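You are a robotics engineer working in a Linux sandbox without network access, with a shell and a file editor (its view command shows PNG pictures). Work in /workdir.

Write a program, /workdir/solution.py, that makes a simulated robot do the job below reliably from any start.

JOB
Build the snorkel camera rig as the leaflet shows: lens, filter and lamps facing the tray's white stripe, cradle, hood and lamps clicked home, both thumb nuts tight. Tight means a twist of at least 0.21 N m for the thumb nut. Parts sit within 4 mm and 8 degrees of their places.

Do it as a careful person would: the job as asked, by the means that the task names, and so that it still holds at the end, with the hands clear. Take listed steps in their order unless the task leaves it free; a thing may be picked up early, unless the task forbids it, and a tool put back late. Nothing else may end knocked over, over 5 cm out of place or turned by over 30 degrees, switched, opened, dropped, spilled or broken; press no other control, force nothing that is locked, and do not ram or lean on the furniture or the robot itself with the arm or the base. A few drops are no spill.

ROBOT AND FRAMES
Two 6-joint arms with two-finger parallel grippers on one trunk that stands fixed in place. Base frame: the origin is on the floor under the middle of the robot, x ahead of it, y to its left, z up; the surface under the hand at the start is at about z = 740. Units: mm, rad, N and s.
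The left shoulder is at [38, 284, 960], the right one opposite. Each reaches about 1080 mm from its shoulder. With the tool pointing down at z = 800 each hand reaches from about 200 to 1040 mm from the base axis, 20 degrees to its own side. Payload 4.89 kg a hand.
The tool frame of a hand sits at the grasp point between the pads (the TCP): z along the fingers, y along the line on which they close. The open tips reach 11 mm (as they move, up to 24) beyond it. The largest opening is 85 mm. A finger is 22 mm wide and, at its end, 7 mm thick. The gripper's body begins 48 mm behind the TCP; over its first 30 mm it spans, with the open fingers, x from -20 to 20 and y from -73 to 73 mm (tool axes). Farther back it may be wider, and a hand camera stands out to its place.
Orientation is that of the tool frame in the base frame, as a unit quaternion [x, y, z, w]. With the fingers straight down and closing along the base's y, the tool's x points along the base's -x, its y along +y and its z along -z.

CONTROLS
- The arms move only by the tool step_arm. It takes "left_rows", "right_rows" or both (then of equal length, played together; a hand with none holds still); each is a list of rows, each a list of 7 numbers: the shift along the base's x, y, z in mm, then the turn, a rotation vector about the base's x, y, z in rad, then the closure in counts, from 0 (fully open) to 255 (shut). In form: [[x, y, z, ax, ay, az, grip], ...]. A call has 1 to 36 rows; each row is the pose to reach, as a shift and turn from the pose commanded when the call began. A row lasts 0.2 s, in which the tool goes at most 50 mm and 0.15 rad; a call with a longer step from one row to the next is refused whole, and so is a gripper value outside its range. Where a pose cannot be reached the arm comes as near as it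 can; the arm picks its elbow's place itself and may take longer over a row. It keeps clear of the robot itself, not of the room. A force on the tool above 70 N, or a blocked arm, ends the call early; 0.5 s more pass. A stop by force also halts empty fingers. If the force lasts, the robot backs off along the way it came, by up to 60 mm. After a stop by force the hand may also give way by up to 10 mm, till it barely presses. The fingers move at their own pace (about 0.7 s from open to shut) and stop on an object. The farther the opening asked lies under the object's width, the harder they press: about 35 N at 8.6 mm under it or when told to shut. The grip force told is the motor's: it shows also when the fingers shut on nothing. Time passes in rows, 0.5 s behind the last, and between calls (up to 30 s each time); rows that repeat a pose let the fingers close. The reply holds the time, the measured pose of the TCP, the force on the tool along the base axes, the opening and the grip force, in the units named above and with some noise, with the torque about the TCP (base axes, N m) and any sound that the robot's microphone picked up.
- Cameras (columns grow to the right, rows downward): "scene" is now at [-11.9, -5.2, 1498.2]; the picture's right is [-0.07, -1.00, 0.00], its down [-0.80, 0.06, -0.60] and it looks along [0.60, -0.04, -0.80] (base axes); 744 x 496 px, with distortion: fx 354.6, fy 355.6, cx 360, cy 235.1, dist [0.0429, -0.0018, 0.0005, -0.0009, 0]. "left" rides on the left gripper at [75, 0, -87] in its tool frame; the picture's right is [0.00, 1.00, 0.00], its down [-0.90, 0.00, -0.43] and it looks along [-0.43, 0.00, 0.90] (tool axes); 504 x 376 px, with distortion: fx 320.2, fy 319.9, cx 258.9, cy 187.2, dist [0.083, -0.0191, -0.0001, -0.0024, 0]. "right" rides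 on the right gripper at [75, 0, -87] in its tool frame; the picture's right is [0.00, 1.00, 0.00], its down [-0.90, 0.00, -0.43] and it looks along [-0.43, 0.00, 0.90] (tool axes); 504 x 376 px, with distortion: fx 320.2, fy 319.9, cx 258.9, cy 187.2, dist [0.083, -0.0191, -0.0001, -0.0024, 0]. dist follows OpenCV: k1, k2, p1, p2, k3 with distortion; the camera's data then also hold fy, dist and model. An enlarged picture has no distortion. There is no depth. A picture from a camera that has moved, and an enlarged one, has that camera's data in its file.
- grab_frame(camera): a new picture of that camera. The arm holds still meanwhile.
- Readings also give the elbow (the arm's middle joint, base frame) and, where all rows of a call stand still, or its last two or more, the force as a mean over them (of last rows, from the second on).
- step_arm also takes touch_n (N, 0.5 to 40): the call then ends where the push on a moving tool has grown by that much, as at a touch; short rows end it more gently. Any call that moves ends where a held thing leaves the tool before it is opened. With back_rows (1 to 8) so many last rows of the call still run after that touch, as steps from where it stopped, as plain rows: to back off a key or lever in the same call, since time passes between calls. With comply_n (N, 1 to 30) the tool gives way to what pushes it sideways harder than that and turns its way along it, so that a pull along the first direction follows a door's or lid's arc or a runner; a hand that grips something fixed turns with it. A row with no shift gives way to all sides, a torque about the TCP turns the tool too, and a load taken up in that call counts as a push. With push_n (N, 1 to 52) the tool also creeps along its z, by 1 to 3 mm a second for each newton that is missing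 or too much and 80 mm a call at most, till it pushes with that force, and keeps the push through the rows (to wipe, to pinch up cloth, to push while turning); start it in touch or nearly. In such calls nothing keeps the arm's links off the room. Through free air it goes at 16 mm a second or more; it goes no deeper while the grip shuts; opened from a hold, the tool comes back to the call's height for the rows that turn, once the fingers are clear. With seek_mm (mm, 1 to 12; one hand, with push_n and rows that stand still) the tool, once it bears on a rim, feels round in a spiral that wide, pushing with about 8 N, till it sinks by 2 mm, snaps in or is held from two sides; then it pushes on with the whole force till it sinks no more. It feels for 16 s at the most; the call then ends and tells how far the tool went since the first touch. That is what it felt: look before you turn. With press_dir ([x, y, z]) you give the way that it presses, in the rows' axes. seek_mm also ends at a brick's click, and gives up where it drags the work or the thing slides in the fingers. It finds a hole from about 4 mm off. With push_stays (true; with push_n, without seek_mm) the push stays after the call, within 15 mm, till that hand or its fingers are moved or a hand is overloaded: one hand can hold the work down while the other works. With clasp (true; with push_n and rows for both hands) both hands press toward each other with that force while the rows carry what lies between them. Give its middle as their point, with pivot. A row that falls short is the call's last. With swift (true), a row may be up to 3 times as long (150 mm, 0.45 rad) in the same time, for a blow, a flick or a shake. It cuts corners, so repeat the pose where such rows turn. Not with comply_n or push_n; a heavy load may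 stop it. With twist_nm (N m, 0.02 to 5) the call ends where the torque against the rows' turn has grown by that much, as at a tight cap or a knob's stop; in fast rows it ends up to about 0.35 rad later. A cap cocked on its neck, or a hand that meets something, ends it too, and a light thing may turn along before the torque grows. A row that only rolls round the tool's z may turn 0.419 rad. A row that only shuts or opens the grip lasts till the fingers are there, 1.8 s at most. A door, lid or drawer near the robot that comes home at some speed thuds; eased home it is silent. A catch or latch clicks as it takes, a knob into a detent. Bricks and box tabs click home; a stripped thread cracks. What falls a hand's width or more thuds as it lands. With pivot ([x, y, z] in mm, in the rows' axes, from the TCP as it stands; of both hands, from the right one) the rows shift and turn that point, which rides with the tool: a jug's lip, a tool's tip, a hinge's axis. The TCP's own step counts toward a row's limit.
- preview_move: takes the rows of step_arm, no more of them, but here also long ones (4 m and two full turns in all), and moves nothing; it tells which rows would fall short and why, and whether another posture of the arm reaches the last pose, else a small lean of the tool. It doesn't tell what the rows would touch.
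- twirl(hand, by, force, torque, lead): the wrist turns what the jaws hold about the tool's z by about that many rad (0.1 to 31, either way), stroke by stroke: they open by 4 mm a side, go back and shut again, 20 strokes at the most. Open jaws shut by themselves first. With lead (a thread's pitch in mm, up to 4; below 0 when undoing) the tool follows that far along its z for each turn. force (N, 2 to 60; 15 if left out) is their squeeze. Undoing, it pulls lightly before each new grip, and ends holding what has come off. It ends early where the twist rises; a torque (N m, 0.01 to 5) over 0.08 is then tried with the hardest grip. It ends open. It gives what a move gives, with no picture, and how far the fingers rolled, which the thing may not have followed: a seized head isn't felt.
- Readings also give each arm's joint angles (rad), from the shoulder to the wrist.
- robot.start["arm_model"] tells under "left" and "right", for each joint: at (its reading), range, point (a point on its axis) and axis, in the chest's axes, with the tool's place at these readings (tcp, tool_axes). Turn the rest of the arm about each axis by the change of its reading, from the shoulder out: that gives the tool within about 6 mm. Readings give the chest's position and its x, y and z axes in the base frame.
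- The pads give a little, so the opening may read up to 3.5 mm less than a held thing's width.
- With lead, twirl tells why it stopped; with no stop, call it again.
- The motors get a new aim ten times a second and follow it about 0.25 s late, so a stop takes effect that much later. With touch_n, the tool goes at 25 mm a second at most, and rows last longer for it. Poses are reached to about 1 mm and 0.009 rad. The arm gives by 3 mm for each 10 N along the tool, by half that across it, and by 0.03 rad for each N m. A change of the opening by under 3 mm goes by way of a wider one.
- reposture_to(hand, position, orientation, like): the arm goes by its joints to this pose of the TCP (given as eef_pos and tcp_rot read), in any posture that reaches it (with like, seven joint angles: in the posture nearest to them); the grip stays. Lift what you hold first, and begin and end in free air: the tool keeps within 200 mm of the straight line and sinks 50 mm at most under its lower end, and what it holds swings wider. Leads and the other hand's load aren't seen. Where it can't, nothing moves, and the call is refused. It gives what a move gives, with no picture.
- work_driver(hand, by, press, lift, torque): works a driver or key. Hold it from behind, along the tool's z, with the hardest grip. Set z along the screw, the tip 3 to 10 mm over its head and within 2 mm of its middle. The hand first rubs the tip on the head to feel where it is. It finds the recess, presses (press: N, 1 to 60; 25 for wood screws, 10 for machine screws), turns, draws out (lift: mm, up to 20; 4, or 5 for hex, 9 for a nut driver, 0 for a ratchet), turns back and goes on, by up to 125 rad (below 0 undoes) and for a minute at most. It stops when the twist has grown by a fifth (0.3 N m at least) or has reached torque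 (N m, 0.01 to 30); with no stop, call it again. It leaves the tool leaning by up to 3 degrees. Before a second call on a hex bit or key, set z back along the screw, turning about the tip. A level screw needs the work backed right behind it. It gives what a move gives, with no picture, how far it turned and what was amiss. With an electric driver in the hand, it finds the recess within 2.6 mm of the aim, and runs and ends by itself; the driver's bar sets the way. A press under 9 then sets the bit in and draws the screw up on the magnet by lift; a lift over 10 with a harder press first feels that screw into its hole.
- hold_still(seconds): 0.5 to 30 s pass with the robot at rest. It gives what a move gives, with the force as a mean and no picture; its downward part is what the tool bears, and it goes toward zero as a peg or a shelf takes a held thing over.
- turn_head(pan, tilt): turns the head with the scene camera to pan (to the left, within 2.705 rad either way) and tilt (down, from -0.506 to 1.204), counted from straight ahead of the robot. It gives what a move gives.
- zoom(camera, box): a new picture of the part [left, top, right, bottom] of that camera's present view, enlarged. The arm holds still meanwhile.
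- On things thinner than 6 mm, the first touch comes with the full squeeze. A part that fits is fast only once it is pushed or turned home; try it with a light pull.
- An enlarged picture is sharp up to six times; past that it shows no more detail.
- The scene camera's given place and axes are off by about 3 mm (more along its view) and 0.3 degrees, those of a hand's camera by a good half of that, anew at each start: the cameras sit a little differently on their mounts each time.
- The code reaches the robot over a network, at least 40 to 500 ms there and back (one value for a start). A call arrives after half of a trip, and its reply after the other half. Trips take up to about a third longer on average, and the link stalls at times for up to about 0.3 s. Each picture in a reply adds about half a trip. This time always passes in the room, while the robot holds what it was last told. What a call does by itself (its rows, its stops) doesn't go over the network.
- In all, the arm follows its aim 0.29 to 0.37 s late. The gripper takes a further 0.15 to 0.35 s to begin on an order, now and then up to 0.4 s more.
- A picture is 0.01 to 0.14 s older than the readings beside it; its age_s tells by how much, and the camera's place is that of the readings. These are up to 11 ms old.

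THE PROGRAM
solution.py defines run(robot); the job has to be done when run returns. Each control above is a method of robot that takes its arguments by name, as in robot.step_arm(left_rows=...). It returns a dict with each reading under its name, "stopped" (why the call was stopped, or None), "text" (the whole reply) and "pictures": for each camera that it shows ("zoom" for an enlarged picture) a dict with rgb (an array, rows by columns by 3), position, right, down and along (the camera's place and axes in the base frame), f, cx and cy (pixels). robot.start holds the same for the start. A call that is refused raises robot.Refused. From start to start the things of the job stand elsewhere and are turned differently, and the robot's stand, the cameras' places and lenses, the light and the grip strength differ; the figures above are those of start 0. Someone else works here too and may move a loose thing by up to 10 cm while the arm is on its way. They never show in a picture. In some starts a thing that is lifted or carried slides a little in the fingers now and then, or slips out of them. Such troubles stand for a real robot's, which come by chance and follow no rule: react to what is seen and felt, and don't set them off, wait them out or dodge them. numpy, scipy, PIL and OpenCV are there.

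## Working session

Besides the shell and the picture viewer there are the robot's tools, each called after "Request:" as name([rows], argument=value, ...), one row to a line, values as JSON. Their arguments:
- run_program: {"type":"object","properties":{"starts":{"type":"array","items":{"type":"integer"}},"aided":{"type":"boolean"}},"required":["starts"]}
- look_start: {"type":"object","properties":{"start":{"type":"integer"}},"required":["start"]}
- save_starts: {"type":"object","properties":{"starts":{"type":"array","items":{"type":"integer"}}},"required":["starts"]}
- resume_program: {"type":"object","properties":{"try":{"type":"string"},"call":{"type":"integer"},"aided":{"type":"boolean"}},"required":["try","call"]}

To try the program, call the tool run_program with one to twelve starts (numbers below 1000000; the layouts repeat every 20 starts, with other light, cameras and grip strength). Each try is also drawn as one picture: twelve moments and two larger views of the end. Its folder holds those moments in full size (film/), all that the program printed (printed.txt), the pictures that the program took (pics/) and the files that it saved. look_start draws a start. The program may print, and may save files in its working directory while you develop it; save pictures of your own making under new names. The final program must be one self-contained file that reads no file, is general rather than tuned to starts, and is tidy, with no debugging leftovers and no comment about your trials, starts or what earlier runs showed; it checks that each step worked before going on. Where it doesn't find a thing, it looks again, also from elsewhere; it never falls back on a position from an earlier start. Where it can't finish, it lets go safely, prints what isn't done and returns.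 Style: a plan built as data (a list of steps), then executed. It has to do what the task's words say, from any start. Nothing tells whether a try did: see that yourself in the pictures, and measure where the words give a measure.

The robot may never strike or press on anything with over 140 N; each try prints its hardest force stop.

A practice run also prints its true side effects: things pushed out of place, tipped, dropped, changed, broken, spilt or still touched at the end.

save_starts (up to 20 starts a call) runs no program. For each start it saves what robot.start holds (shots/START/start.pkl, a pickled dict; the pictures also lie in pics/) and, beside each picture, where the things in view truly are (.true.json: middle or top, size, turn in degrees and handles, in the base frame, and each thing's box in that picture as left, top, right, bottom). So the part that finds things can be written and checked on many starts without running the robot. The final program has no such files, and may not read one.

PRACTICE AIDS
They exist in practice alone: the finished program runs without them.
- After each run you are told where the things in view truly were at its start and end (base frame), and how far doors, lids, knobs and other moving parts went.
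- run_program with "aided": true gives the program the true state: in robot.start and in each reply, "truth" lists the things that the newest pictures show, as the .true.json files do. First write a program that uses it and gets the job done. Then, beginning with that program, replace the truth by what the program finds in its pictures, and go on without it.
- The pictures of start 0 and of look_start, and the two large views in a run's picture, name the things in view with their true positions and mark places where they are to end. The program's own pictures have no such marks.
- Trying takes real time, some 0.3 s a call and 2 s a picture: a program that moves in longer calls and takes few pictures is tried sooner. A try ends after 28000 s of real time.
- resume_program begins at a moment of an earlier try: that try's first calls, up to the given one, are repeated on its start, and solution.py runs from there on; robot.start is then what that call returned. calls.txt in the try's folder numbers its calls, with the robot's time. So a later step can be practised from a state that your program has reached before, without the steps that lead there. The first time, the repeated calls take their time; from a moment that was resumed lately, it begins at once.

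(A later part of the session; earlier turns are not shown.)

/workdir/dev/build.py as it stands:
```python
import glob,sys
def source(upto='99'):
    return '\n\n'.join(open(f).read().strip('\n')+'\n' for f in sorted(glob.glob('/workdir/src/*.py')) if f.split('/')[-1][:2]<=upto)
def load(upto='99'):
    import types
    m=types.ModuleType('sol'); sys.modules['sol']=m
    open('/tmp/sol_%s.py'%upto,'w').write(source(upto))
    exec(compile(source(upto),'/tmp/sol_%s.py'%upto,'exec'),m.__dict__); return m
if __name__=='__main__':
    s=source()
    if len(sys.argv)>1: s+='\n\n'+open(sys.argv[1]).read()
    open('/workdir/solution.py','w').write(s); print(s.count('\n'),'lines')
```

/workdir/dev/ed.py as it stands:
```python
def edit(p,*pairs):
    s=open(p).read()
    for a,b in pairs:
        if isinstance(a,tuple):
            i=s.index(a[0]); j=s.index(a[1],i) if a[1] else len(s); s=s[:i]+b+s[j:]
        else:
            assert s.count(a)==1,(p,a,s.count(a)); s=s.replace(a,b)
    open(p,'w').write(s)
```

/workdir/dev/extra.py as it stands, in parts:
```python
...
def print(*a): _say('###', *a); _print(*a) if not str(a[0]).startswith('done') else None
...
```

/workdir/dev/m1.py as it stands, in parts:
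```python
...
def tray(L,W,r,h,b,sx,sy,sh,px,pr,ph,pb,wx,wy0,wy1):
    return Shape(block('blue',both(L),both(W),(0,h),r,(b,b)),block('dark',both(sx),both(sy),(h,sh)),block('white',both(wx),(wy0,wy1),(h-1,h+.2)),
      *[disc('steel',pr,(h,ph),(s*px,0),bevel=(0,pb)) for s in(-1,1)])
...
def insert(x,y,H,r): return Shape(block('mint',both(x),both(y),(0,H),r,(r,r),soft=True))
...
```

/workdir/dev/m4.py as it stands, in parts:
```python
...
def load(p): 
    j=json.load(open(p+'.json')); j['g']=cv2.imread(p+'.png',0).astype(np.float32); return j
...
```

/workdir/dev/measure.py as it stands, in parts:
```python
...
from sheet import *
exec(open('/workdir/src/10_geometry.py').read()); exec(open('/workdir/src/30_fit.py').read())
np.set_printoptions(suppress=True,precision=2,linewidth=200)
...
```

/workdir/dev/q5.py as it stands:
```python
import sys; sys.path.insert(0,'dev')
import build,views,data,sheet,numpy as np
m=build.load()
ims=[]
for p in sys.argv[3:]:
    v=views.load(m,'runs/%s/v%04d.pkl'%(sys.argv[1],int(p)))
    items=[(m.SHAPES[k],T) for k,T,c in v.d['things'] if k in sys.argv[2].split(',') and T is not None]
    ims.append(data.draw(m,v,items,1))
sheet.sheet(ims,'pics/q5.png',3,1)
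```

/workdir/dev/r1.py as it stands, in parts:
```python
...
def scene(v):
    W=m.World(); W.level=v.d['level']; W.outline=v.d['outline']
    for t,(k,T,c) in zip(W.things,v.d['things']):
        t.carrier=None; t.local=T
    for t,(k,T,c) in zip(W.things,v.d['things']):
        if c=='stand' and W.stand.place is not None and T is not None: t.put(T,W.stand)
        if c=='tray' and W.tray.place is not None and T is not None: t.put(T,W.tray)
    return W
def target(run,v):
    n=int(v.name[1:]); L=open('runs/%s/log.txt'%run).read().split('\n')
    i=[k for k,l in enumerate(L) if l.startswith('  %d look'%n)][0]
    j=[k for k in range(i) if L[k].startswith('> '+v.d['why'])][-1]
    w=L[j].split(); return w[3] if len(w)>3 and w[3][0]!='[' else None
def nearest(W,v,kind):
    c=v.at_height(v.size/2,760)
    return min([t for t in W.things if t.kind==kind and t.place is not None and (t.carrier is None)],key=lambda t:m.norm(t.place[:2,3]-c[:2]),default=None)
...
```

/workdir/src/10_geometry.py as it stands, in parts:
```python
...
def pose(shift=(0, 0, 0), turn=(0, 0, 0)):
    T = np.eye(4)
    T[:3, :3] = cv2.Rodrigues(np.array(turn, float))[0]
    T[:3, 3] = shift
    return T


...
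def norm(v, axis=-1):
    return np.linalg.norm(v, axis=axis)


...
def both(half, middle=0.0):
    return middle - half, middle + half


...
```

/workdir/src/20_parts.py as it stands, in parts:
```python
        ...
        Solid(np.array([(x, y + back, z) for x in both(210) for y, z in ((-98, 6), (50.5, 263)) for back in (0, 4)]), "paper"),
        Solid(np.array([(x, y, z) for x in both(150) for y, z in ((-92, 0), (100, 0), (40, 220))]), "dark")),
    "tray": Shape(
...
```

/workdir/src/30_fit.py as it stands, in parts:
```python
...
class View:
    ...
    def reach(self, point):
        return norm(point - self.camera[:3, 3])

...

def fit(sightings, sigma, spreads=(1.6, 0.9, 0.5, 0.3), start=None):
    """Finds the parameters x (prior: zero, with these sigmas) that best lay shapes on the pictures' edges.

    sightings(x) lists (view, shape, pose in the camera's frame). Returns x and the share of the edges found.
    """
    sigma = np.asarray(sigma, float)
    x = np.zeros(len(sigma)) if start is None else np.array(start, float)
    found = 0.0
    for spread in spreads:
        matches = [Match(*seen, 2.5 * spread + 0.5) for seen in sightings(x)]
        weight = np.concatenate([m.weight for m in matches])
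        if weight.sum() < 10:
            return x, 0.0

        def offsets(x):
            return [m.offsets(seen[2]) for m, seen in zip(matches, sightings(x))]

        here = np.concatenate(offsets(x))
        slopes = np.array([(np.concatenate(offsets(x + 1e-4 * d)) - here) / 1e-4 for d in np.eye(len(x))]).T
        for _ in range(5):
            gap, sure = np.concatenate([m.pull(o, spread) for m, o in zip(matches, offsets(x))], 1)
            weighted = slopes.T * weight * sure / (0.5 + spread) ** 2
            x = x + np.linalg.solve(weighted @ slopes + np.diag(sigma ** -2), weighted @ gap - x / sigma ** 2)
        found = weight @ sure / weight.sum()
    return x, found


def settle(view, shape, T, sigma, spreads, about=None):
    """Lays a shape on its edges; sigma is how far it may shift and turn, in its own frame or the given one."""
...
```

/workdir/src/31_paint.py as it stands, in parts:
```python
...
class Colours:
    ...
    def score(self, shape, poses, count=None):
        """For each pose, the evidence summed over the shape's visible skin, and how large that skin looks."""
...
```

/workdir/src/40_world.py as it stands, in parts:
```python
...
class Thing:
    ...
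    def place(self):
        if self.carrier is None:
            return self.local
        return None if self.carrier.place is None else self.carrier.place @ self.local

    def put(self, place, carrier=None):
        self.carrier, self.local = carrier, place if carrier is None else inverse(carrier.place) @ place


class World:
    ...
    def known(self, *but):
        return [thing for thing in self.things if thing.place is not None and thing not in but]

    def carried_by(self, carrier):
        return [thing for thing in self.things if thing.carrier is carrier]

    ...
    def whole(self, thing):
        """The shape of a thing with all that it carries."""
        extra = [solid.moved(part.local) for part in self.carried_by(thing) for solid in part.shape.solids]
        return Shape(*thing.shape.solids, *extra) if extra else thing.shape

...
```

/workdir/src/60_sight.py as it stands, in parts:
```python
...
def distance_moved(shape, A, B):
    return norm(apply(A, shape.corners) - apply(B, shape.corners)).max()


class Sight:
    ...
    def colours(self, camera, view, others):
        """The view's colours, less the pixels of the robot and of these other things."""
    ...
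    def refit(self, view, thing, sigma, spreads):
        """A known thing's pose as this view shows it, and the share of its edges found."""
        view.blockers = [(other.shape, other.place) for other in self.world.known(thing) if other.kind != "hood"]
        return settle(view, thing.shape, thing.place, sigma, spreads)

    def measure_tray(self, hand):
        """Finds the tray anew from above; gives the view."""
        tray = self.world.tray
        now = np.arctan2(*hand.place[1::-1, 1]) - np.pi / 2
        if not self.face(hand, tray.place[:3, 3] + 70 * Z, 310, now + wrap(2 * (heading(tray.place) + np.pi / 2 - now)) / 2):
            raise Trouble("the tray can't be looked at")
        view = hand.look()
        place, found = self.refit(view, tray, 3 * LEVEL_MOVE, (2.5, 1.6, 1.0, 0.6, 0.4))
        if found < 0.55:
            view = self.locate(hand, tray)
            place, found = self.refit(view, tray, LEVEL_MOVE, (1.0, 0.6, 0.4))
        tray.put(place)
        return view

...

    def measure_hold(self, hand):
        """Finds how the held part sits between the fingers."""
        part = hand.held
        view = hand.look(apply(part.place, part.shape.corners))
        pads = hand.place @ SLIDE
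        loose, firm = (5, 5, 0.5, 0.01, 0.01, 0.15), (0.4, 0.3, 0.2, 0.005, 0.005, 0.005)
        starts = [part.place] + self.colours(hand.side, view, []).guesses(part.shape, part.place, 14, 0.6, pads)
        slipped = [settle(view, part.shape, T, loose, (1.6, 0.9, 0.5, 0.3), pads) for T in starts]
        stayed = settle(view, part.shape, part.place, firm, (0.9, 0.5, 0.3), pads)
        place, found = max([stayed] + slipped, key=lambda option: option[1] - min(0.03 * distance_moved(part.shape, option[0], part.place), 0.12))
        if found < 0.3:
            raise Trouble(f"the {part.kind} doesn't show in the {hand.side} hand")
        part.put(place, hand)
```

```bash
cd /workdir && export OMP_NUM_THREADS=1 OPENBLAS_NUM_THREADS=1 && python - <<'EOF'
import sys; sys.path.insert(0,'dev')
from ed import edit
edit('src/30_fit.py',("        found = weight @ sure / weight.sum()\n","""        found = weight @ sure / weight.sum()
        telling = slopes.T ** 2 * weight
        WORST[0] = ((telling @ sure + found / sigma ** 2) / (telling.sum(1) + sigma ** -2)).min()
"""),("def fit(sightings","WORST=[0]\ndef fit(sightings"))
EOF
cat > dev/r3.py <<'EOF'
import sys; sys.path.insert(0,'dev')
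import r1,views,numpy as np,collections
m=r1.m; R=collections.defaultdict(list); rng=np.random.default_rng(0)
for run in sys.argv[1:]:
    S=m.Sight(None,None,None)
    for v in views.run(m,run):
        why=v.d['why']
        if why!='locate': continue
        W=S.world=r1.scene(v); k=r1.target(run,v); t=r1.nearest(W,v,k)
        if t is None or k=='tray': continue
        sh=W.whole(t); c=S.colours(v.d['side'],v,W.known(t,*W.carried_by(t)))
        sp=np.array([3,2,1.2,.7])*max(v.reach(t.place[:3,3])/v.f,.6)
        T,share=m.settle(v,sh,t.place,(4,4,0,0,0,.1),sp); (sc,),(ar,)=c.score(sh,T[None])
        if share<.3: continue
        R[k,'ok'].append((share,m.WORST[0],sc/ar))
        for d in ((15,0,0),(-15,0,0),(0,12,0),(0,-12,0),(40,0,0),(0,0,np.pi)):
            if d[2] and k in m.SAME: continue
            P,share=m.settle(v,sh,T@m.pose((*d[:2],0),(0,0,d[2])),(4,4,0,0,0,.1),sp); (sc,),(ar,)=c.score(sh,P[None])
            if m.norm(P[:3,3]-T[:3,3])>3 or d[2]: R[k,'flip' if d[2] else 'bad'].append((share,m.WORST[0],sc/(ar+1e-9)))
for key in sorted(R):
    a=np.array(R[key]); f=np.min if key[1]=='ok' else np.max
    print(key,len(a),'share %.2f worst %.2f mean2 %.2f  col %.2f'%(f(a[:,0]),f(a[:,1]),f(a[:,:2].mean(1)),f(a[:,2])),' med',np.median(a,0).round(2))
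EOF
python dev/r3.py 024_start2 024_start8 024_start1 024_start5 024_start6 024_start7 024_start16
```

```text
('bar', 'bad') 35 share 0.84 worst 0.83 mean2 0.84  col 2.00  med [0.71 0.16 1.83]
('bar', 'ok') 7 share 0.67 worst 0.10 mean2 0.39  col 1.85  med [0.84 0.83 1.97]
('camera', 'bad') 68 share 0.43 worst 0.34 mean2 0.38  col 0.77  med [ 0.35  0.14 -0.11]
('camera', 'flip') 14 share 0.56 worst 0.50 mean2 0.52  col 0.86  med [0.44 0.39 0.58]
('camera', 'ok') 14 share 0.71 worst 0.67 mean2 0.70  col 0.24  med [0.8  0.74 1.24]
('cradle', 'bad') 80 share 0.55 worst 0.41 mean2 0.47  col 1.61  med [0.44 0.25 1.04]
('cradle', 'flip') 16 share 0.73 worst 0.68 mean2 0.69  col 1.84  med [0.68 0.57 1.61]
('cradle', 'ok') 16 share 0.63 worst 0.60 mean2 0.62  col 1.34  med [0.74 0.68 1.73]
('float', 'bad') 50 share 0.31 worst 0.29 mean2 0.30  col 1.50  med [0.2  0.18 0.99]
('float', 'ok') 10 share 0.66 worst 0.66 mean2 0.66  col 1.82  med [0.7  0.7  1.84]
('grip', 'bad') 58 share 0.48 worst 0.50 mean2 0.49  col 1.82  med [0.16 0.12 0.63]
('grip', 'ok') 12 share 0.68 worst 0.62 mean2 0.66  col 1.65  med [0.72 0.68 1.81]
('hood', 'bad') 100 share 0.44 worst 0.32 mean2 0.35  col 1.63  med [0.28 0.14 0.62]
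('hood', 'flip') 20 share 0.57 worst 0.52 mean2 0.55  col 1.28  med [0.43 0.37 0.9 ]
('hood', 'ok') 20 share 0.57 worst 0.51 mean2 0.55  col 1.12  med [0.64 0.62 1.45]
('lamp', 'bad') 95 share 0.40 worst 0.35 mean2 0.36  col 1.12  med [0.23 0.13 0.07]
('lamp', 'flip') 20 share 0.72 worst 0.62 mean2 0.67  col 1.07  med [0.5  0.39 0.66]
('lamp', 'ok') 20 share 0.54 worst 0.41 mean2 0.48  col 0.58  med [0.81 0.78 1.6 ]
('nut', 'bad') 50 share 0.28 worst 0.27 mean2 0.27  col 0.94  med [ 0.12  0.09 -0.11]
('nut', 'ok') 10 share 0.59 worst 0.58 mean2 0.58  col 0.35  med [0.63 0.61 1.06]
('stand', 'bad') 65 share 0.55 worst 0.42 mean2 0.48  col 1.09  med [0.32 0.17 0.55]
('stand', 'flip') 13 share 0.62 worst 0.49 mean2 0.56  col 1.38  med [0.56 0.42 0.29]
('stand', 'ok') 13 share 0.66 worst 0.54 mean2 0.60  col 0.77  med [0.7  0.61 1.03]
('weight', 'bad') 61 share 0.35 worst 0.37 mean2 0.36  col 1.55  med [0.2  0.09 0.79]
('weight', 'ok') 13 share 0.75 worst 0.72 mean2 0.73  col 1.68  med [0.79 0.78 1.79]
```

```bash
cd /workdir && export OMP_NUM_THREADS=1 OPENBLAS_NUM_THREADS=1 && cat > dev/r4.py <<'EOF'
"""shares (overall, worst) in the other uses"""
import sys; sys.path.insert(0,'dev')
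import r1,views,numpy as np,collections
m=r1.m; R=collections.defaultdict(list)
for run in sys.argv[1:]:
    S=m.Sight(None,None,None); last=None
    for v in views.run(m,run):
        why=v.d['why']; W=S.world=r1.scene(v)
        held=[t for t,(k,T,c) in zip(W.things,v.d['things']) if c in('left','right')]
        if why=='confirm':
            k=r1.target(run,v); t=r1.nearest(W,v,k); P,f=S.refit(v,t,m.LEVEL_MOVE,(1.2,.7,.4)); R[why,k].append((f,m.WORST[0]))
        if why=='measure_tray':
            P,f=S.refit(v,W.tray,3*m.LEVEL_MOVE,(2.5,1.6,1,.6,.4)); R[why,''].append((f,m.WORST[0]))
            if last is not None and W.things[last].carrier is W.tray:
                W.tray.put(P); t=W.things[last]
                P,f=S.refit(v,t,(1,1,1,0,0,.02),(1.6,1,.6)); R['seated',t.kind].append((f,m.WORST[0])); last=None
        if why=='aim':
            P,f=S.refit(v,W.tray,(.6,.6,.4,0,0,.003),(1.6,1,.6,.4)); R[why,held[0].kind].append((f,m.WORST[0])); last=W.things.index(held[0])
        if why=='measure_hold':
            t=held[0]; pads=v.d['tool']@m.SLIDE
            P,f=m.settle(v,t.shape,t.place,(5,5,.5,.01,.01,.15),(1.6,.9,.5,.3),pads); R[why,t.kind].append((f,m.WORST[0]))
for key in sorted(R):
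    a=np.array(R[key]); print(key,len(a),'min',a.min(0).round(2),'med',np.median(a,0).round(2))
EOF
python dev/r4.py 023_start0 023_start3 024_start1 024_start5 024_start6 024_start7 024_start16 2>&1 | tail -60
```

```text
('aim', 'bar') 10 min [0.77 0.5 ] med [0.82 0.64]
('aim', 'camera') 7 min [0.67 0.62] med [0.78 0.77]
('aim', 'cradle') 7 min [0.81 0.68] med [0.81 0.81]
('aim', 'filter') 7 min [0.81 0.46] med [0.83 0.67]
('aim', 'float') 14 min [0.72 0.53] med [0.79 0.76]
('aim', 'grip') 16 min [0.61 0.48] med [0.77 0.62]
('aim', 'hood') 7 min [0.57 0.44] med [0.59 0.52]
('aim', 'insert') 7 min [0.82 0.73] med [0.83 0.79]
('aim', 'lamp') 14 min [0.62 0.59] med [0.71 0.68]
('aim', 'nut') 14 min [0.67 0.6 ] med [0.78 0.72]
('aim', 'weight') 16 min [0.61 0.55] med [0.77 0.74]
('confirm', 'bar') 5 min [0.79 0.62] med [0.83 0.74]
('confirm', 'camera') 5 min [0.72 0.64] med [0.79 0.75]
('confirm', 'cradle') 6 min [0.11 0.02] med [0.73 0.7 ]
('confirm', 'float') 10 min [0.69 0.67] med [0.74 0.73]
('confirm', 'grip') 10 min [0.65 0.65] med [0.76 0.75]
('confirm', 'hood') 5 min [0.63 0.61] med [0.65 0.64]
('confirm', 'lamp') 10 min [0.77 0.71] med [0.8  0.77]
('confirm', 'nut') 10 min [0.57 0.51] med [0.69 0.65]
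('confirm', 'stand') 10 min [0.76 0.68] med [0.81 0.75]
('confirm', 'weight') 11 min [0.07 0.02] med [0.74 0.71]
('measure_hold', 'bar') 10 min [0.74 0.68] med [0.8  0.75]
('measure_hold', 'camera') 7 min [0.79 0.66] med [0.81 0.76]
('measure_hold', 'cradle') 7 min [0.7  0.62] med [0.72 0.66]
('measure_hold', 'filter') 7 min [0.74 0.64] med [0.8  0.78]
('measure_hold', 'float') 14 min [0.71 0.69] med [0.75 0.73]
('measure_hold', 'grip') 16 min [0.66 0.62] med [0.75 0.69]
('measure_hold', 'hood') 7 min [0.56 0.4 ] med [0.62 0.47]
('measure_hold', 'insert') 7 min [0.84 0.82] med [0.85 0.84]
('measure_hold', 'lamp') 14 min [0.78 0.75] med [0.82 0.8 ]
('measure_hold', 'nut') 14 min [0.77 0.75] med [0.81 0.81]
('measure_hold', 'weight') 16 min [0.81 0.73] med [0.84 0.79]
('measure_tray', '') 124 min [0.65 0.51] med [0.75 0.71]
('seated', 'bar') 7 min [0.78 0.47] med [0.82 0.8 ]
('seated', 'camera') 7 min [0.7  0.56] med [0.74 0.71]
('seated', 'cradle') 7 min [0.59 0.53] med [0.65 0.6 ]
('seated', 'filter') 7 min [0.59 0.22] med [0.63 0.44]
('seated', 'float') 14 min [0.73 0.68] med [0.77 0.75]
('seated', 'grip') 14 min [0.   0.54] med [0.71 0.68]
('seated', 'hood') 7 min [0.49 0.48] med [0.55 0.5 ]
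('seated', 'insert') 7 min [0.52 0.48] med [0.63 0.49]
('seated', 'lamp') 14 min [0.74 0.67] med [0.79 0.75]
('seated', 'nut') 14 min [0.  0.6] med [0.69 0.68]
('seated', 'weight') 14 min [0.73 0.72] med [0.78 0.76]
```

```bash
cd /workdir && for r in 023_start0 023_start3 024_start1 024_start5 024_start6 024_start7 024_start16; do echo "== $r"; awk '/pick bar/{p=1} /pick float/{p=0} p' runs/$r/log.txt | awk '/pick bar/{print} /measure_hold/{p=1} /measure_tray/{p=0} p' | grep -v "look\|^>.*aim\|^>.*measure" | cut -c1-150 | sed 's/ \[[0-9]*MB[^]]*\]//; s/\[[0-9.-]*, [0-9.-]*, [0-9.-]*\] F/F/' | awk '/settle/{n++; if(n>1 && n<5 && /bar/ && /s 5/) next} {print}' | head -16; done
```

```text
== 023_start0
> pick bar right tilt 0 effort 1.2
     settle ['bar'] d [0.77, 0.28, 0.49] [-0.005, -0.001, 0.029] share 0.82 s 5
     settle ['bar'] d [0.02, 0.25, 0.49] [-0.005, -0.002, 0.006] share 0.80 s 0.4
     settle ['tray'] d [0.01, 0.25, 1.18] [0.0, 0.0, -0.001] share 0.84 s 0.6
  281 613s r n2 F [-1.0, -1.0, -2.0] w 28.3 bar@[0.87, 0.61, 183.13]   
  282 614s r n3 F [0.0, -0.0, -2.0] w 28.3 bar@[-0.98, 1.81, 169.96] {'touch_n': 5}  
  283 616s r n2 F [0.0, 0.0, -2.0] w 28.3 bar@[-0.97, 0.82, 167.09] {'touch_n': 5}  
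  284 618s r n8 F [1.0, 0.0, -1.0] w 28.3 bar@[0.12, 0.37, 143.14] {'touch_n': 5}  
  285 619s r n1 F [0.0, -1.0, -2.0] w 28.3 bar@[-0.46, 0.41, 139.01] {'touch_n': 5}  
  286 623s r n15 F [0.0, -1.0, -2.0] w 28.3 bar@[0.32, 0.31, 98.86] {'touch_n': 5} TOUCH 
  287 625s r n1 F [-0.0, -0.0, -0.0] w 36.5    
  288 626s r n3 F [-0.0, 0.0, 0.0] w 36.5    
== 023_start3
> pick bar right tilt 0 effort 1.1
     settle ['bar'] d [1.77, 0.34, 0.15] [0.002, -0.004, 0.007] share 0.76 s 5
     settle ['bar'] d [0.6, 0.27, 0.13] [0.002, -0.003, 0.002] share 0.75 s 0.4
     settle ['tray'] d [0.34, 0.23, 0.02] [0.0, 0.0, 0.003] share 0.83 s 0.6
  295 618s r n2 F [-0.0, -0.0, -1.0] w 28.2 bar@[-0.22, 1.13, 180.93]   
  296 619s r n2 F [0.0, 1.0, -2.0] w 28.2 bar@[0.97, 0.06, 170.47] {'touch_n': 5}  
  297 620s r n2 F [0.0, -0.0, -2.0] w 28.2 bar@[0.68, 0.25, 167.19] {'touch_n': 5}  
  298 622s r n8 F [-0.0, -0.0, -2.0] w 28.2 bar@[-0.44, -0.91, 143.31] {'touch_n': 5}  
  299 623s r n1 F [0.0, 0.0, -2.0] w 28.2 bar@[0.04, -0.07, 139.05] {'touch_n': 5}  
  300 625s r n14 F [1.0, 1.0, -4.0] w 28.2 bar@[-0.05, 0.55, 120.79] {'touch_n': 5} TOUCH 
  301 627s r n4 F [-0.0, -0.0, -2.0] w 28.2 bar@[-0.45, 0.39, 183.34]   
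     settle ['bar'] d [-2.37, -0.13, -0.19] [-0.003, 0.0, -0.085] share 0.80 s 5
     settle ['bar'] d [6.5, -2.53, -0.06] [-0.009, 0.001, -0.069] share 0.63 s 5
     settle ['bar'] d [-3.52, 0.66, -0.19] [-0.003, 0.0, -0.192] share 0.78 s 5
     settle ['bar'] d [-0.41, 0.19, -0.17] [-0.006, 0.003, -0.005] share 0.74 s 0.4
     settle ['tray'] d [-0.52, -0.01, 0.24] [0.0, 0.0, 0.001] share 0.82 s 0.6
== 024_start1
> pick bar left tilt 0 effort 1.4
     settle ['bar'] d [0.72, 0.58, -0.08] [-0.005, 0.003, 0.016] share 0.76 s 5
     settle ['bar'] d [0.2, 0.34, -0.06] [-0.004, 0.002, 0.003] share 0.75 s 0.4
     settle ['tray'] d [0.49, -0.81, 1.0] [0.0, 0.0, -0.001] share 0.77 s 0.6
  265 581s l n2 F [0.0, 1.0, -3.0] w 28.0 bar@[0.36, -0.83, 183.27]   
  266 583s l n3 F [-1.0, -1.0, -2.0] w 28.0 bar@[0.12, -0.79, 171.16] {'touch_n': 5}  
  267 584s l n1 F [0.0, -0.0, -2.0] w 28.0 bar@[0.11, -1.21, 166.74] {'touch_n': 5}  
  268 586s l n8 F [0.0, -1.0, -2.0] w 28.0 bar@[0.12, -1.82, 143.04] {'touch_n': 5}  
  269 587s l n1 F [1.0, -0.0, -2.0] w 28.0 bar@[-0.28, -1.89, 139.34] {'touch_n': 5}  
  270 591s l n14 F [-0.0, -1.0, -0.0] w 28.0 bar@[0.2, -0.81, 98.11] {'touch_n': 5} TOUCH 
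  271 592s l n1 F [-0.0, -1.0, 1.0] w 36.4    
  272 594s l n3 F [0.0, 0.0, -0.0] w 36.4    
== 024_start5
> pick bar right tilt 0 effort 1.3
     settle ['bar'] d [1.04, 0.75, -0.13] [0.001, -0.002, 0.017] share 0.79 s 5
     settle ['bar'] d [0.22, 0.28, -0.13] [0.0, 0.001, 0.003] share 0.78 s 0.4
     settle ['tray'] d [0.52, 0.11, 0.06] [0.0, 0.0, -0.001] share 0.78 s 0.6
  263 546s r n2 F [0.0, 0.0, -1.0] w 28.1 bar@[1.4, 0.04, 184.1]   
  264 547s r n3 F [-0.0, -0.0, -2.0] w 28.1 bar@[0.37, -0.35, 170.9] {'touch_n': 5}  
  265 549s r n2 F [0.0, 0.0, -3.0] w 28.1 bar@[1.08, 0.03, 166.43] {'touch_n': 5}  
  266 551s r n8 F [0.0, -0.0, -2.0] w 28.1 bar@[0.41, -0.72, 143.74] {'touch_n': 5}  
  267 552s r n1 F [-0.0, 0.0, -2.0] w 28.1 bar@[0.0, 0.41, 138.34] {'touch_n': 5}  
  268 554s r n14 F [0.0, 1.0, -2.0] w 28.1 bar@[0.51, 0.39, 135.81] {'touch_n': 5} TOUCH 
  269 556s r n3 F [2.0, 1.0, -2.0] w 28.1 bar@[0.7, 0.17, 126.89] {'push_n': 6, 'seek_mm': 2.5} stopped in row 3 (right hand): i
  270 559s r n9 F [-0.0, -0.0, -2.0] w 28.1 bar@[-0.14, -0.31, 102.01] {'touch_n': 5} TOUCH 
  271 560s r n4 F [0.0, 0.0, -2.0] w 28.1 bar@[-0.09, -0.06, 100.85] {'touch_n': 5} TOUCH 
  272 562s r n5 F [0.0, 0.0, -2.0] w 28.1 bar@[0.3, -0.53, 181.08]   
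     settle ['bar'] d [1.88, 0.45, 0.14] [0.0, -0.003, 0.039] share 0.80 s 5
     settle ['bar'] d [4.61, -1.55, 0.14] [-0.001, -0.001, -0.004] share 0.66 s 5
== 024_start6
> pick bar left tilt 0 effort 1.5
     settle ['bar'] d [0.67, 0.36, -0.42] [0.002, -0.002, 0.002] share 0.84 s 5
     settle ['bar'] d [0.3, 0.2, -0.41] [0.002, 0.002, 0.001] share 0.83 s 0.4
     settle ['tray'] d [0.35, 0.68, -0.72] [0.0, 0.0, 0.005] share 0.78 s 0.6
  251 553s l n2 F [1.0, 0.0, -2.0] w 28.2 bar@[-0.33, 0.06, 182.81]   
  252 554s l n3 F [0.0, 1.0, -3.0] w 28.2 bar@[-0.36, 0.3, 170.45] {'touch_n': 5}  
  253 556s l n2 F [-0.0, 0.0, -2.0] w 28.2 bar@[0.01, 0.53, 167.07] {'touch_n': 5}  
  254 558s l n8 F [-0.0, -0.0, -2.0] w 28.2 bar@[0.94, 0.01, 142.65] {'touch_n': 5}  
  255 559s l n2 F [-2.0, -0.0, -2.0] w 28.2 bar@[0.01, 0.55, 139.17] {'touch_n': 5}  
  256 562s l n14 F [0.0, -0.0, -0.0] w 28.2 bar@[0.44, 0.25, 120.25] {'touch_n': 5} TOUCH 
  257 563s l n8 F [0.0, 1.0, 0.0] w 28.2 bar@[0.51, 0.35, 120.07] {'touch_n': 5} TOUCH 
  258 565s l n4 F [-0.0, 0.0, -2.0] w 28.2 bar@[0.16, 0.38, 181.83]   
     settle ['bar'] d [-3.06, -0.41, 0.54] [-0.002, -0.005, -0.065] share 0.84 s 5
     settle ['bar'] d [0.1, 0.52, -0.03] [-0.003, -0.001, 0.005] share 0.17 s 5
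     settle ['bar'] d [5.76, -2.11, 0.5] [-0.002, -0.001, -0.065] share 0.70 s 5
     settle ['bar'] d [-0.73, -0.03, 0.4] [-0.005, -0.002, -0.003] share 0.78 s 0.4
== 024_start7
> pick bar right tilt 0 effort 1.4
     settle ['bar'] d [0.85, -0.05, 0.07] [0.005, -0.002, 0.042] share 0.74 s 5
     settle ['bar'] d [0.37, -0.37, 0.01] [0.0, 0.0, -0.003] share 0.71 s 0.4
     settle ['tray'] d [-0.22, 0.33, 0.63] [0.0, 0.0, 0.002] share 0.83 s 0.6
  275 674s r n2 F [-1.0, 0.0, -3.0] w 27.8 bar@[0.15, -0.59, 180.75]   
  276 676s r n2 F [-0.0, -0.0, -1.0] w 27.8 bar@[-0.25, 1.37, 172.5] {'touch_n': 5}  
  277 677s r n2 F [-0.0, 1.0, -2.0] w 27.8 bar@[-1.04, 0.28, 167.1] {'touch_n': 5}  
  278 680s r n8 F [-1.0, 1.0, -3.0] w 27.8 bar@[-0.17, 0.07, 142.81] {'touch_n': 5}  
  279 682s r n2 F [1.0, -0.0, -2.0] w 27.8 bar@[-0.4, 0.15, 139.16] {'touch_n': 5}  
  280 685s r n14 F [0.0, -1.0, -1.0] w 27.8 bar@[0.09, -0.26, 98.01] {'touch_n': 5} TOUCH 
  281 687s r n1 F [-1.0, 0.0, 0.0] w 36.2    
  282 689s r n3 F [-0.0, 0.0, -0.0] w 36.2    
== 024_start16
> pick bar left tilt 0 effort 5.0
     settle ['bar'] d [1.17, 0.63, 0.15] [-0.004, 0.002, 0.003] share 0.81 s 5
     settle ['bar'] d [0.65, 0.56, 0.15] [-0.004, 0.002, 0.002] share 0.81 s 0.4
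     settle ['tray'] d [0.76, 0.27, -0.17] [0.0, 0.0, -0.002] share 0.83 s 0.6
  264 562s l n2 F [-0.0, -0.0, -3.0] w 27.9 bar@[1.24, -0.1, 183.04]   
  265 563s l n3 F [0.0, -0.0, -2.0] w 27.9 bar@[2.08, 0.44, 170.46] {'touch_n': 5}  
  266 564s l n2 F [-1.0, 1.0, -1.0] w 27.9 bar@[1.74, 0.35, 166.94] {'touch_n': 5}  
  267 567s l n8 F [0.0, -0.0, -2.0] w 27.9 bar@[0.48, 0.57, 143.75] {'touch_n': 5}  
  268 568s l n1 F [0.0, -0.0, -1.0] w 27.9 bar@[1.24, -0.45, 137.74] {'touch_n': 5}  
  269 569s l n13 F [-1.0, 0.0, -2.0] w 27.9 bar@[1.28, -0.2, 135.86] {'touch_n': 5} TOUCH 
  270 577s l n3 F [0.0, 0.0, -2.0] w 27.9 bar@[1.39, 0.43, 98.49] {'push_n': 6, 'seek_mm': 2.5} stopped in row 3 (left hand): it
  271 579s l n1 F [-1.0, -1.0, 0.0] w 36.6    
  272 580s l n3 F [1.0, 1.0, -1.0] w 36.6    
```

```bash
cd /workdir && export OMP_NUM_THREADS=1 OPENBLAS_NUM_THREADS=1 && cat > dev/r5.py <<'EOF'
"""is_seated: present vs absent"""
import sys; sys.path.insert(0,'dev')
import r1,views,numpy as np,collections
m=r1.m; R=collections.defaultdict(list)
for run in sys.argv[1:]:
    S=m.Sight(None,None,None); last=None; prev=None
    for v in views.run(m,run):
        why=v.d['why']; W=S.world=r1.scene(v)
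        held=[t for t,(k,T,c) in zip(W.things,v.d['things']) if c in('left','right')]
        if why=='measure_tray' and last is not None and W.things[last].carrier is W.tray:
            t=W.things[last]; last=None
            for tag,u in (('in',v),('out',prev)):
                if u is None: continue
                P,f=S.refit(u,W.tray,3*m.LEVEL_MOVE,(2.5,1.6,1,.6,.4)); W.tray.put(P); m.WORST[0]=-1
                P,f=S.refit(u,t,(1,1,1,0,0,.02),(1.6,1,.6)); R[t.kind,tag].append((f,m.WORST[0],m.distance_moved(t.shape,P,t.place)))
            prev=v
        if why=='aim': last=W.things.index(held[0])
for key in sorted(R):
    print(key,' '.join('%d/%d(%.0f)'%(100*a,100*b,c) for a,b,c in R[key]))
EOF
python dev/r5.py 023_start0 023_start3 024_start1 024_start5 024_start6 024_start7 024_start16 2>&1 | tail -60
```

```text
('bar', 'in') 79/79(1) 77/47(2) 81/81(1) 81/76(1) 82/81(1) 82/79(2) 81/81(1)
('bar', 'out') 15/3(1) 26/5(4) 24/11(2) 23/8(3) 12/1(4) 22/5(1) 11/3(3)
('camera', 'in') 69/62(1) 78/72(1) 75/71(1) 76/69(1) 74/71(1) 70/56(1) 73/71(1)
('camera', 'out') 48/42(3) 52/22(2) 37/36(2) 41/36(3) 38/35(2) 38/36(3) 34/27(1)
('cradle', 'in') 64/63(1) 74/71(1) 60/53(2) 65/59(1) 68/61(3) 60/56(1) 58/52(1)
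('filter', 'in') 58/25(1) 60/21(1) 63/53(4) 67/49(4) 71/57(1) 59/43(1) 62/43(1)
('filter', 'out') 44/15(2) 42/18(1) 36/28(2) 28/6(4) 34/31(1) 23/1(4) 33/28(3)
('float', 'in') 75/70(1) 72/67(1) 76/72(1) 78/77(2) 76/74(1) 75/72(0) 77/75(1) 77/76(1) 78/76(1) 78/76(1) 77/75(0) 75/72(1) 77/75(1) 77/75(0)
('float', 'out') 32/23(1) 8/1(3) 5/4(2) 28/16(1) 11/4(2) 9/5(3) 5/4(3) 8/2(2) 6/3(1) 10/5(3) 8/4(1) 9/4(3) 8/4(2) 8/3(2)
('grip', 'in') 0/-100(0) 84/83(1) 70/54(1) 78/77(1) 69/64(1) 72/70(1) 68/67(0) 70/67(1) 71/70(1) 72/71(1) 68/65(1) 69/67(0) 70/67(1) 70/68(1)
('grip', 'out') 4/2(2) 6/4(0) 10/5(2) 16/12(2) 4/4(1) 4/3(0) 8/4(1) 5/4(1) 5/2(2) 3/2(1) 5/4(2) 4/3(1) 6/3(1) 4/2(1)
('hood', 'in') 62/61(1) 60/56(1) 49/48(1) 55/50(1) 54/52(1) 53/48(1) 51/48(1)
('hood', 'out') 42/24(5) 41/17(4) 28/15(2) 30/9(5) 30/8(6) 23/9(4) 34/8(6)
('insert', 'in') 80/74(0) 66/48(1) 68/62(1) 51/48(0) 63/56(1) 57/49(1) 51/47(0)
('insert', 'out') 48/37(3) 52/45(2) 43/30(2) 47/38(1) 41/30(2) 47/37(2) 40/28(1)
('lamp', 'in') 82/80(1) 78/73(1) 81/79(0) 77/71(1) 80/77(1) 83/81(2) 84/83(2) 73/67(1) 77/71(1) 77/72(1) 83/83(1) 82/80(1) 75/71(1) 75/72(0)
('lamp', 'out') 23/17(3) 14/12(1) 0/-100(0) 10/6(0) 12/8(2) 13/11(2) 27/15(2) 11/9(1) 11/10(2) 10/10(2) 13/7(3) 21/12(2) 10/8(2) 13/9(2)
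('nut', 'in') 76/75(1) 0/-100(0) 74/72(1) 69/68(1) 62/59(1) 69/69(2) 67/66(1) 70/69(2) 68/64(1) 68/68(2) 70/68(1) 73/72(1) 63/61(1) 65/64(2)
('nut', 'out') 1/0(0) 0/-100(0) 3/1(1) 7/4(1) 24/14(0) 21/17(2) 24/18(3) 23/17(2) 22/18(2) 22/15(2) 22/18(2) 22/18(2) 22/20(2) 24/17(2)
('weight', 'in') 77/74(1) 79/77(1) 80/79(2) 73/71(1) 77/75(1) 78/75(1) 74/73(1) 74/74(0) 80/79(2) 78/76(1) 74/73(1) 76/74(1) 80/80(1) 79/77(1)
('weight', 'out') 24/22(2) 10/4(2) 5/2(0) 16/10(2) 11/10(2) 11/4(2) 12/8(2) 11/4(1) 12/7(2) 10/4(2) 11/3(1) 13/10(2) 10/2(2) 10/8(2)
```

```bash
cd /workdir && export OMP_NUM_THREADS=1 OPENBLAS_NUM_THREADS=1 && python - <<'EOF'
import sys; sys.path.insert(0,'dev')
from ed import edit
edit('src/30_fit.py',(("        found = weight @ sure / weight.sum()\n","    return x, found"),"""        overall, telling = weight @ sure / weight.sum(), slopes.T ** 2 * weight
        found = np.sqrt(overall * ((telling @ sure + overall / sigma ** 2) / (telling.sum(1) + sigma ** -2)).min())
"""),("WORST=[0]\n",""),
("""Returns x and the share of the edges found.
""","""Returns x and the share of the edges found,
    in which those count extra that tell of the least certain parameter.
"""))
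edit('src/20_parts.py',("for x in both(150) for y, z in ((-92, 0), (100, 0), (40, 220))]), \"dark\"))","for x in both(209) for y, z in ((-92, 0), (100, 0), (56, 258))]), \"white\"))"))
EOF
cat dev/p6.py; python dev/q5.py 024_start4 leaflet 11 19 51; python - <<'EOF'
import sys; sys.path.insert(0,'/workdir/dev')
import glob,json
for f in sorted(glob.glob('/workdir/shots/*/pics/*.true.json'))[:200]:
    j=json.load(open(f)); j=j if isinstance(j,list) else j.get('things')
    for t in j:
        if t['name']=='leaflet': print(f,t); raise SystemExit
EOF
```

```text
import sys,time; sys.path.insert(0,'dev')
from data import *; from sheet import *; import build,cv2
m=build.load('60'); M=pickle.load(open('dev/scene_mounts.pkl','rb'))
ims=[]
class R:
    Refused=KeyError
    def __init__(s,i):
        s.start=pickle.load(open(f'shots/{i}/start.pkl','rb')); s.t=[p for p,_ in tiles(i)]; s.k=0
        s.start.update(left_eef_pos=[400,600,1080],right_eef_pos=[400,-600,1080],left_tcp_rot=[0,1,0,0],right_tcp_rot=[0,1,0,0])
    def turn_head(s,**k): return {}
    def zoom(s,**k): s.k+=1; return {'pictures':{'zoom':s.t[(s.k-1)%4]}}
W={}
for s in eval(sys.argv[1]):
    t0=time.time(); L=m.Link(R(s)); w=m.World(); S=m.Sight(L,w,[m.Hand(L,w,k) for k in m.SIDES]); P=poses(m,s)
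    v=S.survey(); line=''
    fix=v.told@m.pose(M[s][:3],M[s][3:])
    for t in w.things:
        k=t.kind; T=t.place
        if T is None: line+=' %s NONE'%k; continue
        v2=m.View(dict(rgb=v.rgb[:2,:2],right=fix[:3,0],down=fix[:3,1],along=fix[:3,2],position=fix[:3,3],f=v.f,cx=v.centre[0]+.5,cy=v.centre[1]+.5))
        T=T.copy(); T[:3,3]=v2.at_height(v.project(T[:3,3]),T[2,3]); t.fixed=T
        e=min([(m.norm(B[:2,3]-T[:2,3]),np.degrees(m.wrap(m.heading(B)-m.heading(T)))) for a,B in P if a==k] or [(0,0)])
        if k=='lamp' and e[0]>100: e=(0,0)
        x=('' if e[0]<2 else ' D%.0f'%e[0])+('' if abs(e[1])<4 or k in m.SAME else ' A%.0f'%e[1])
        if x: line+=' '+k+x
        if k=='leaflet': line+=' (%.0f %.0f %.0f)'%(*T[:2,3],np.degrees(m.heading(T)))
    pickle.dump(([(t.kind,getattr(t,'fixed',None)) for t in w.things],w.outline),open(f'/workdir/dev/world{s}.pkl','wb'))
    t1=time.time(); old=[t.place for t in w.things]
    if len(sys.argv)>2:
        S.survey(); line+=' | again %.0fs '%(time.time()-t1)+' '.join('%s %.0f'%(t.kind,m.norm(o[:3,3]-t.place[:3,3]) if t.place is not None else -1) for t,o in zip(w.things,old) if o is not None and (t.place is None or m.norm(o[:3,3]-t.place[:3,3])>1.5))
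    print(s,line,'%.0fs'%(t1-t0),flush=True)
    ims.append(draw(m,v,v.blockers)[:700,200:1250])
sheet(ims[:4],'pics/a.png',cols=2,gamma=1,scale=0.8)
```

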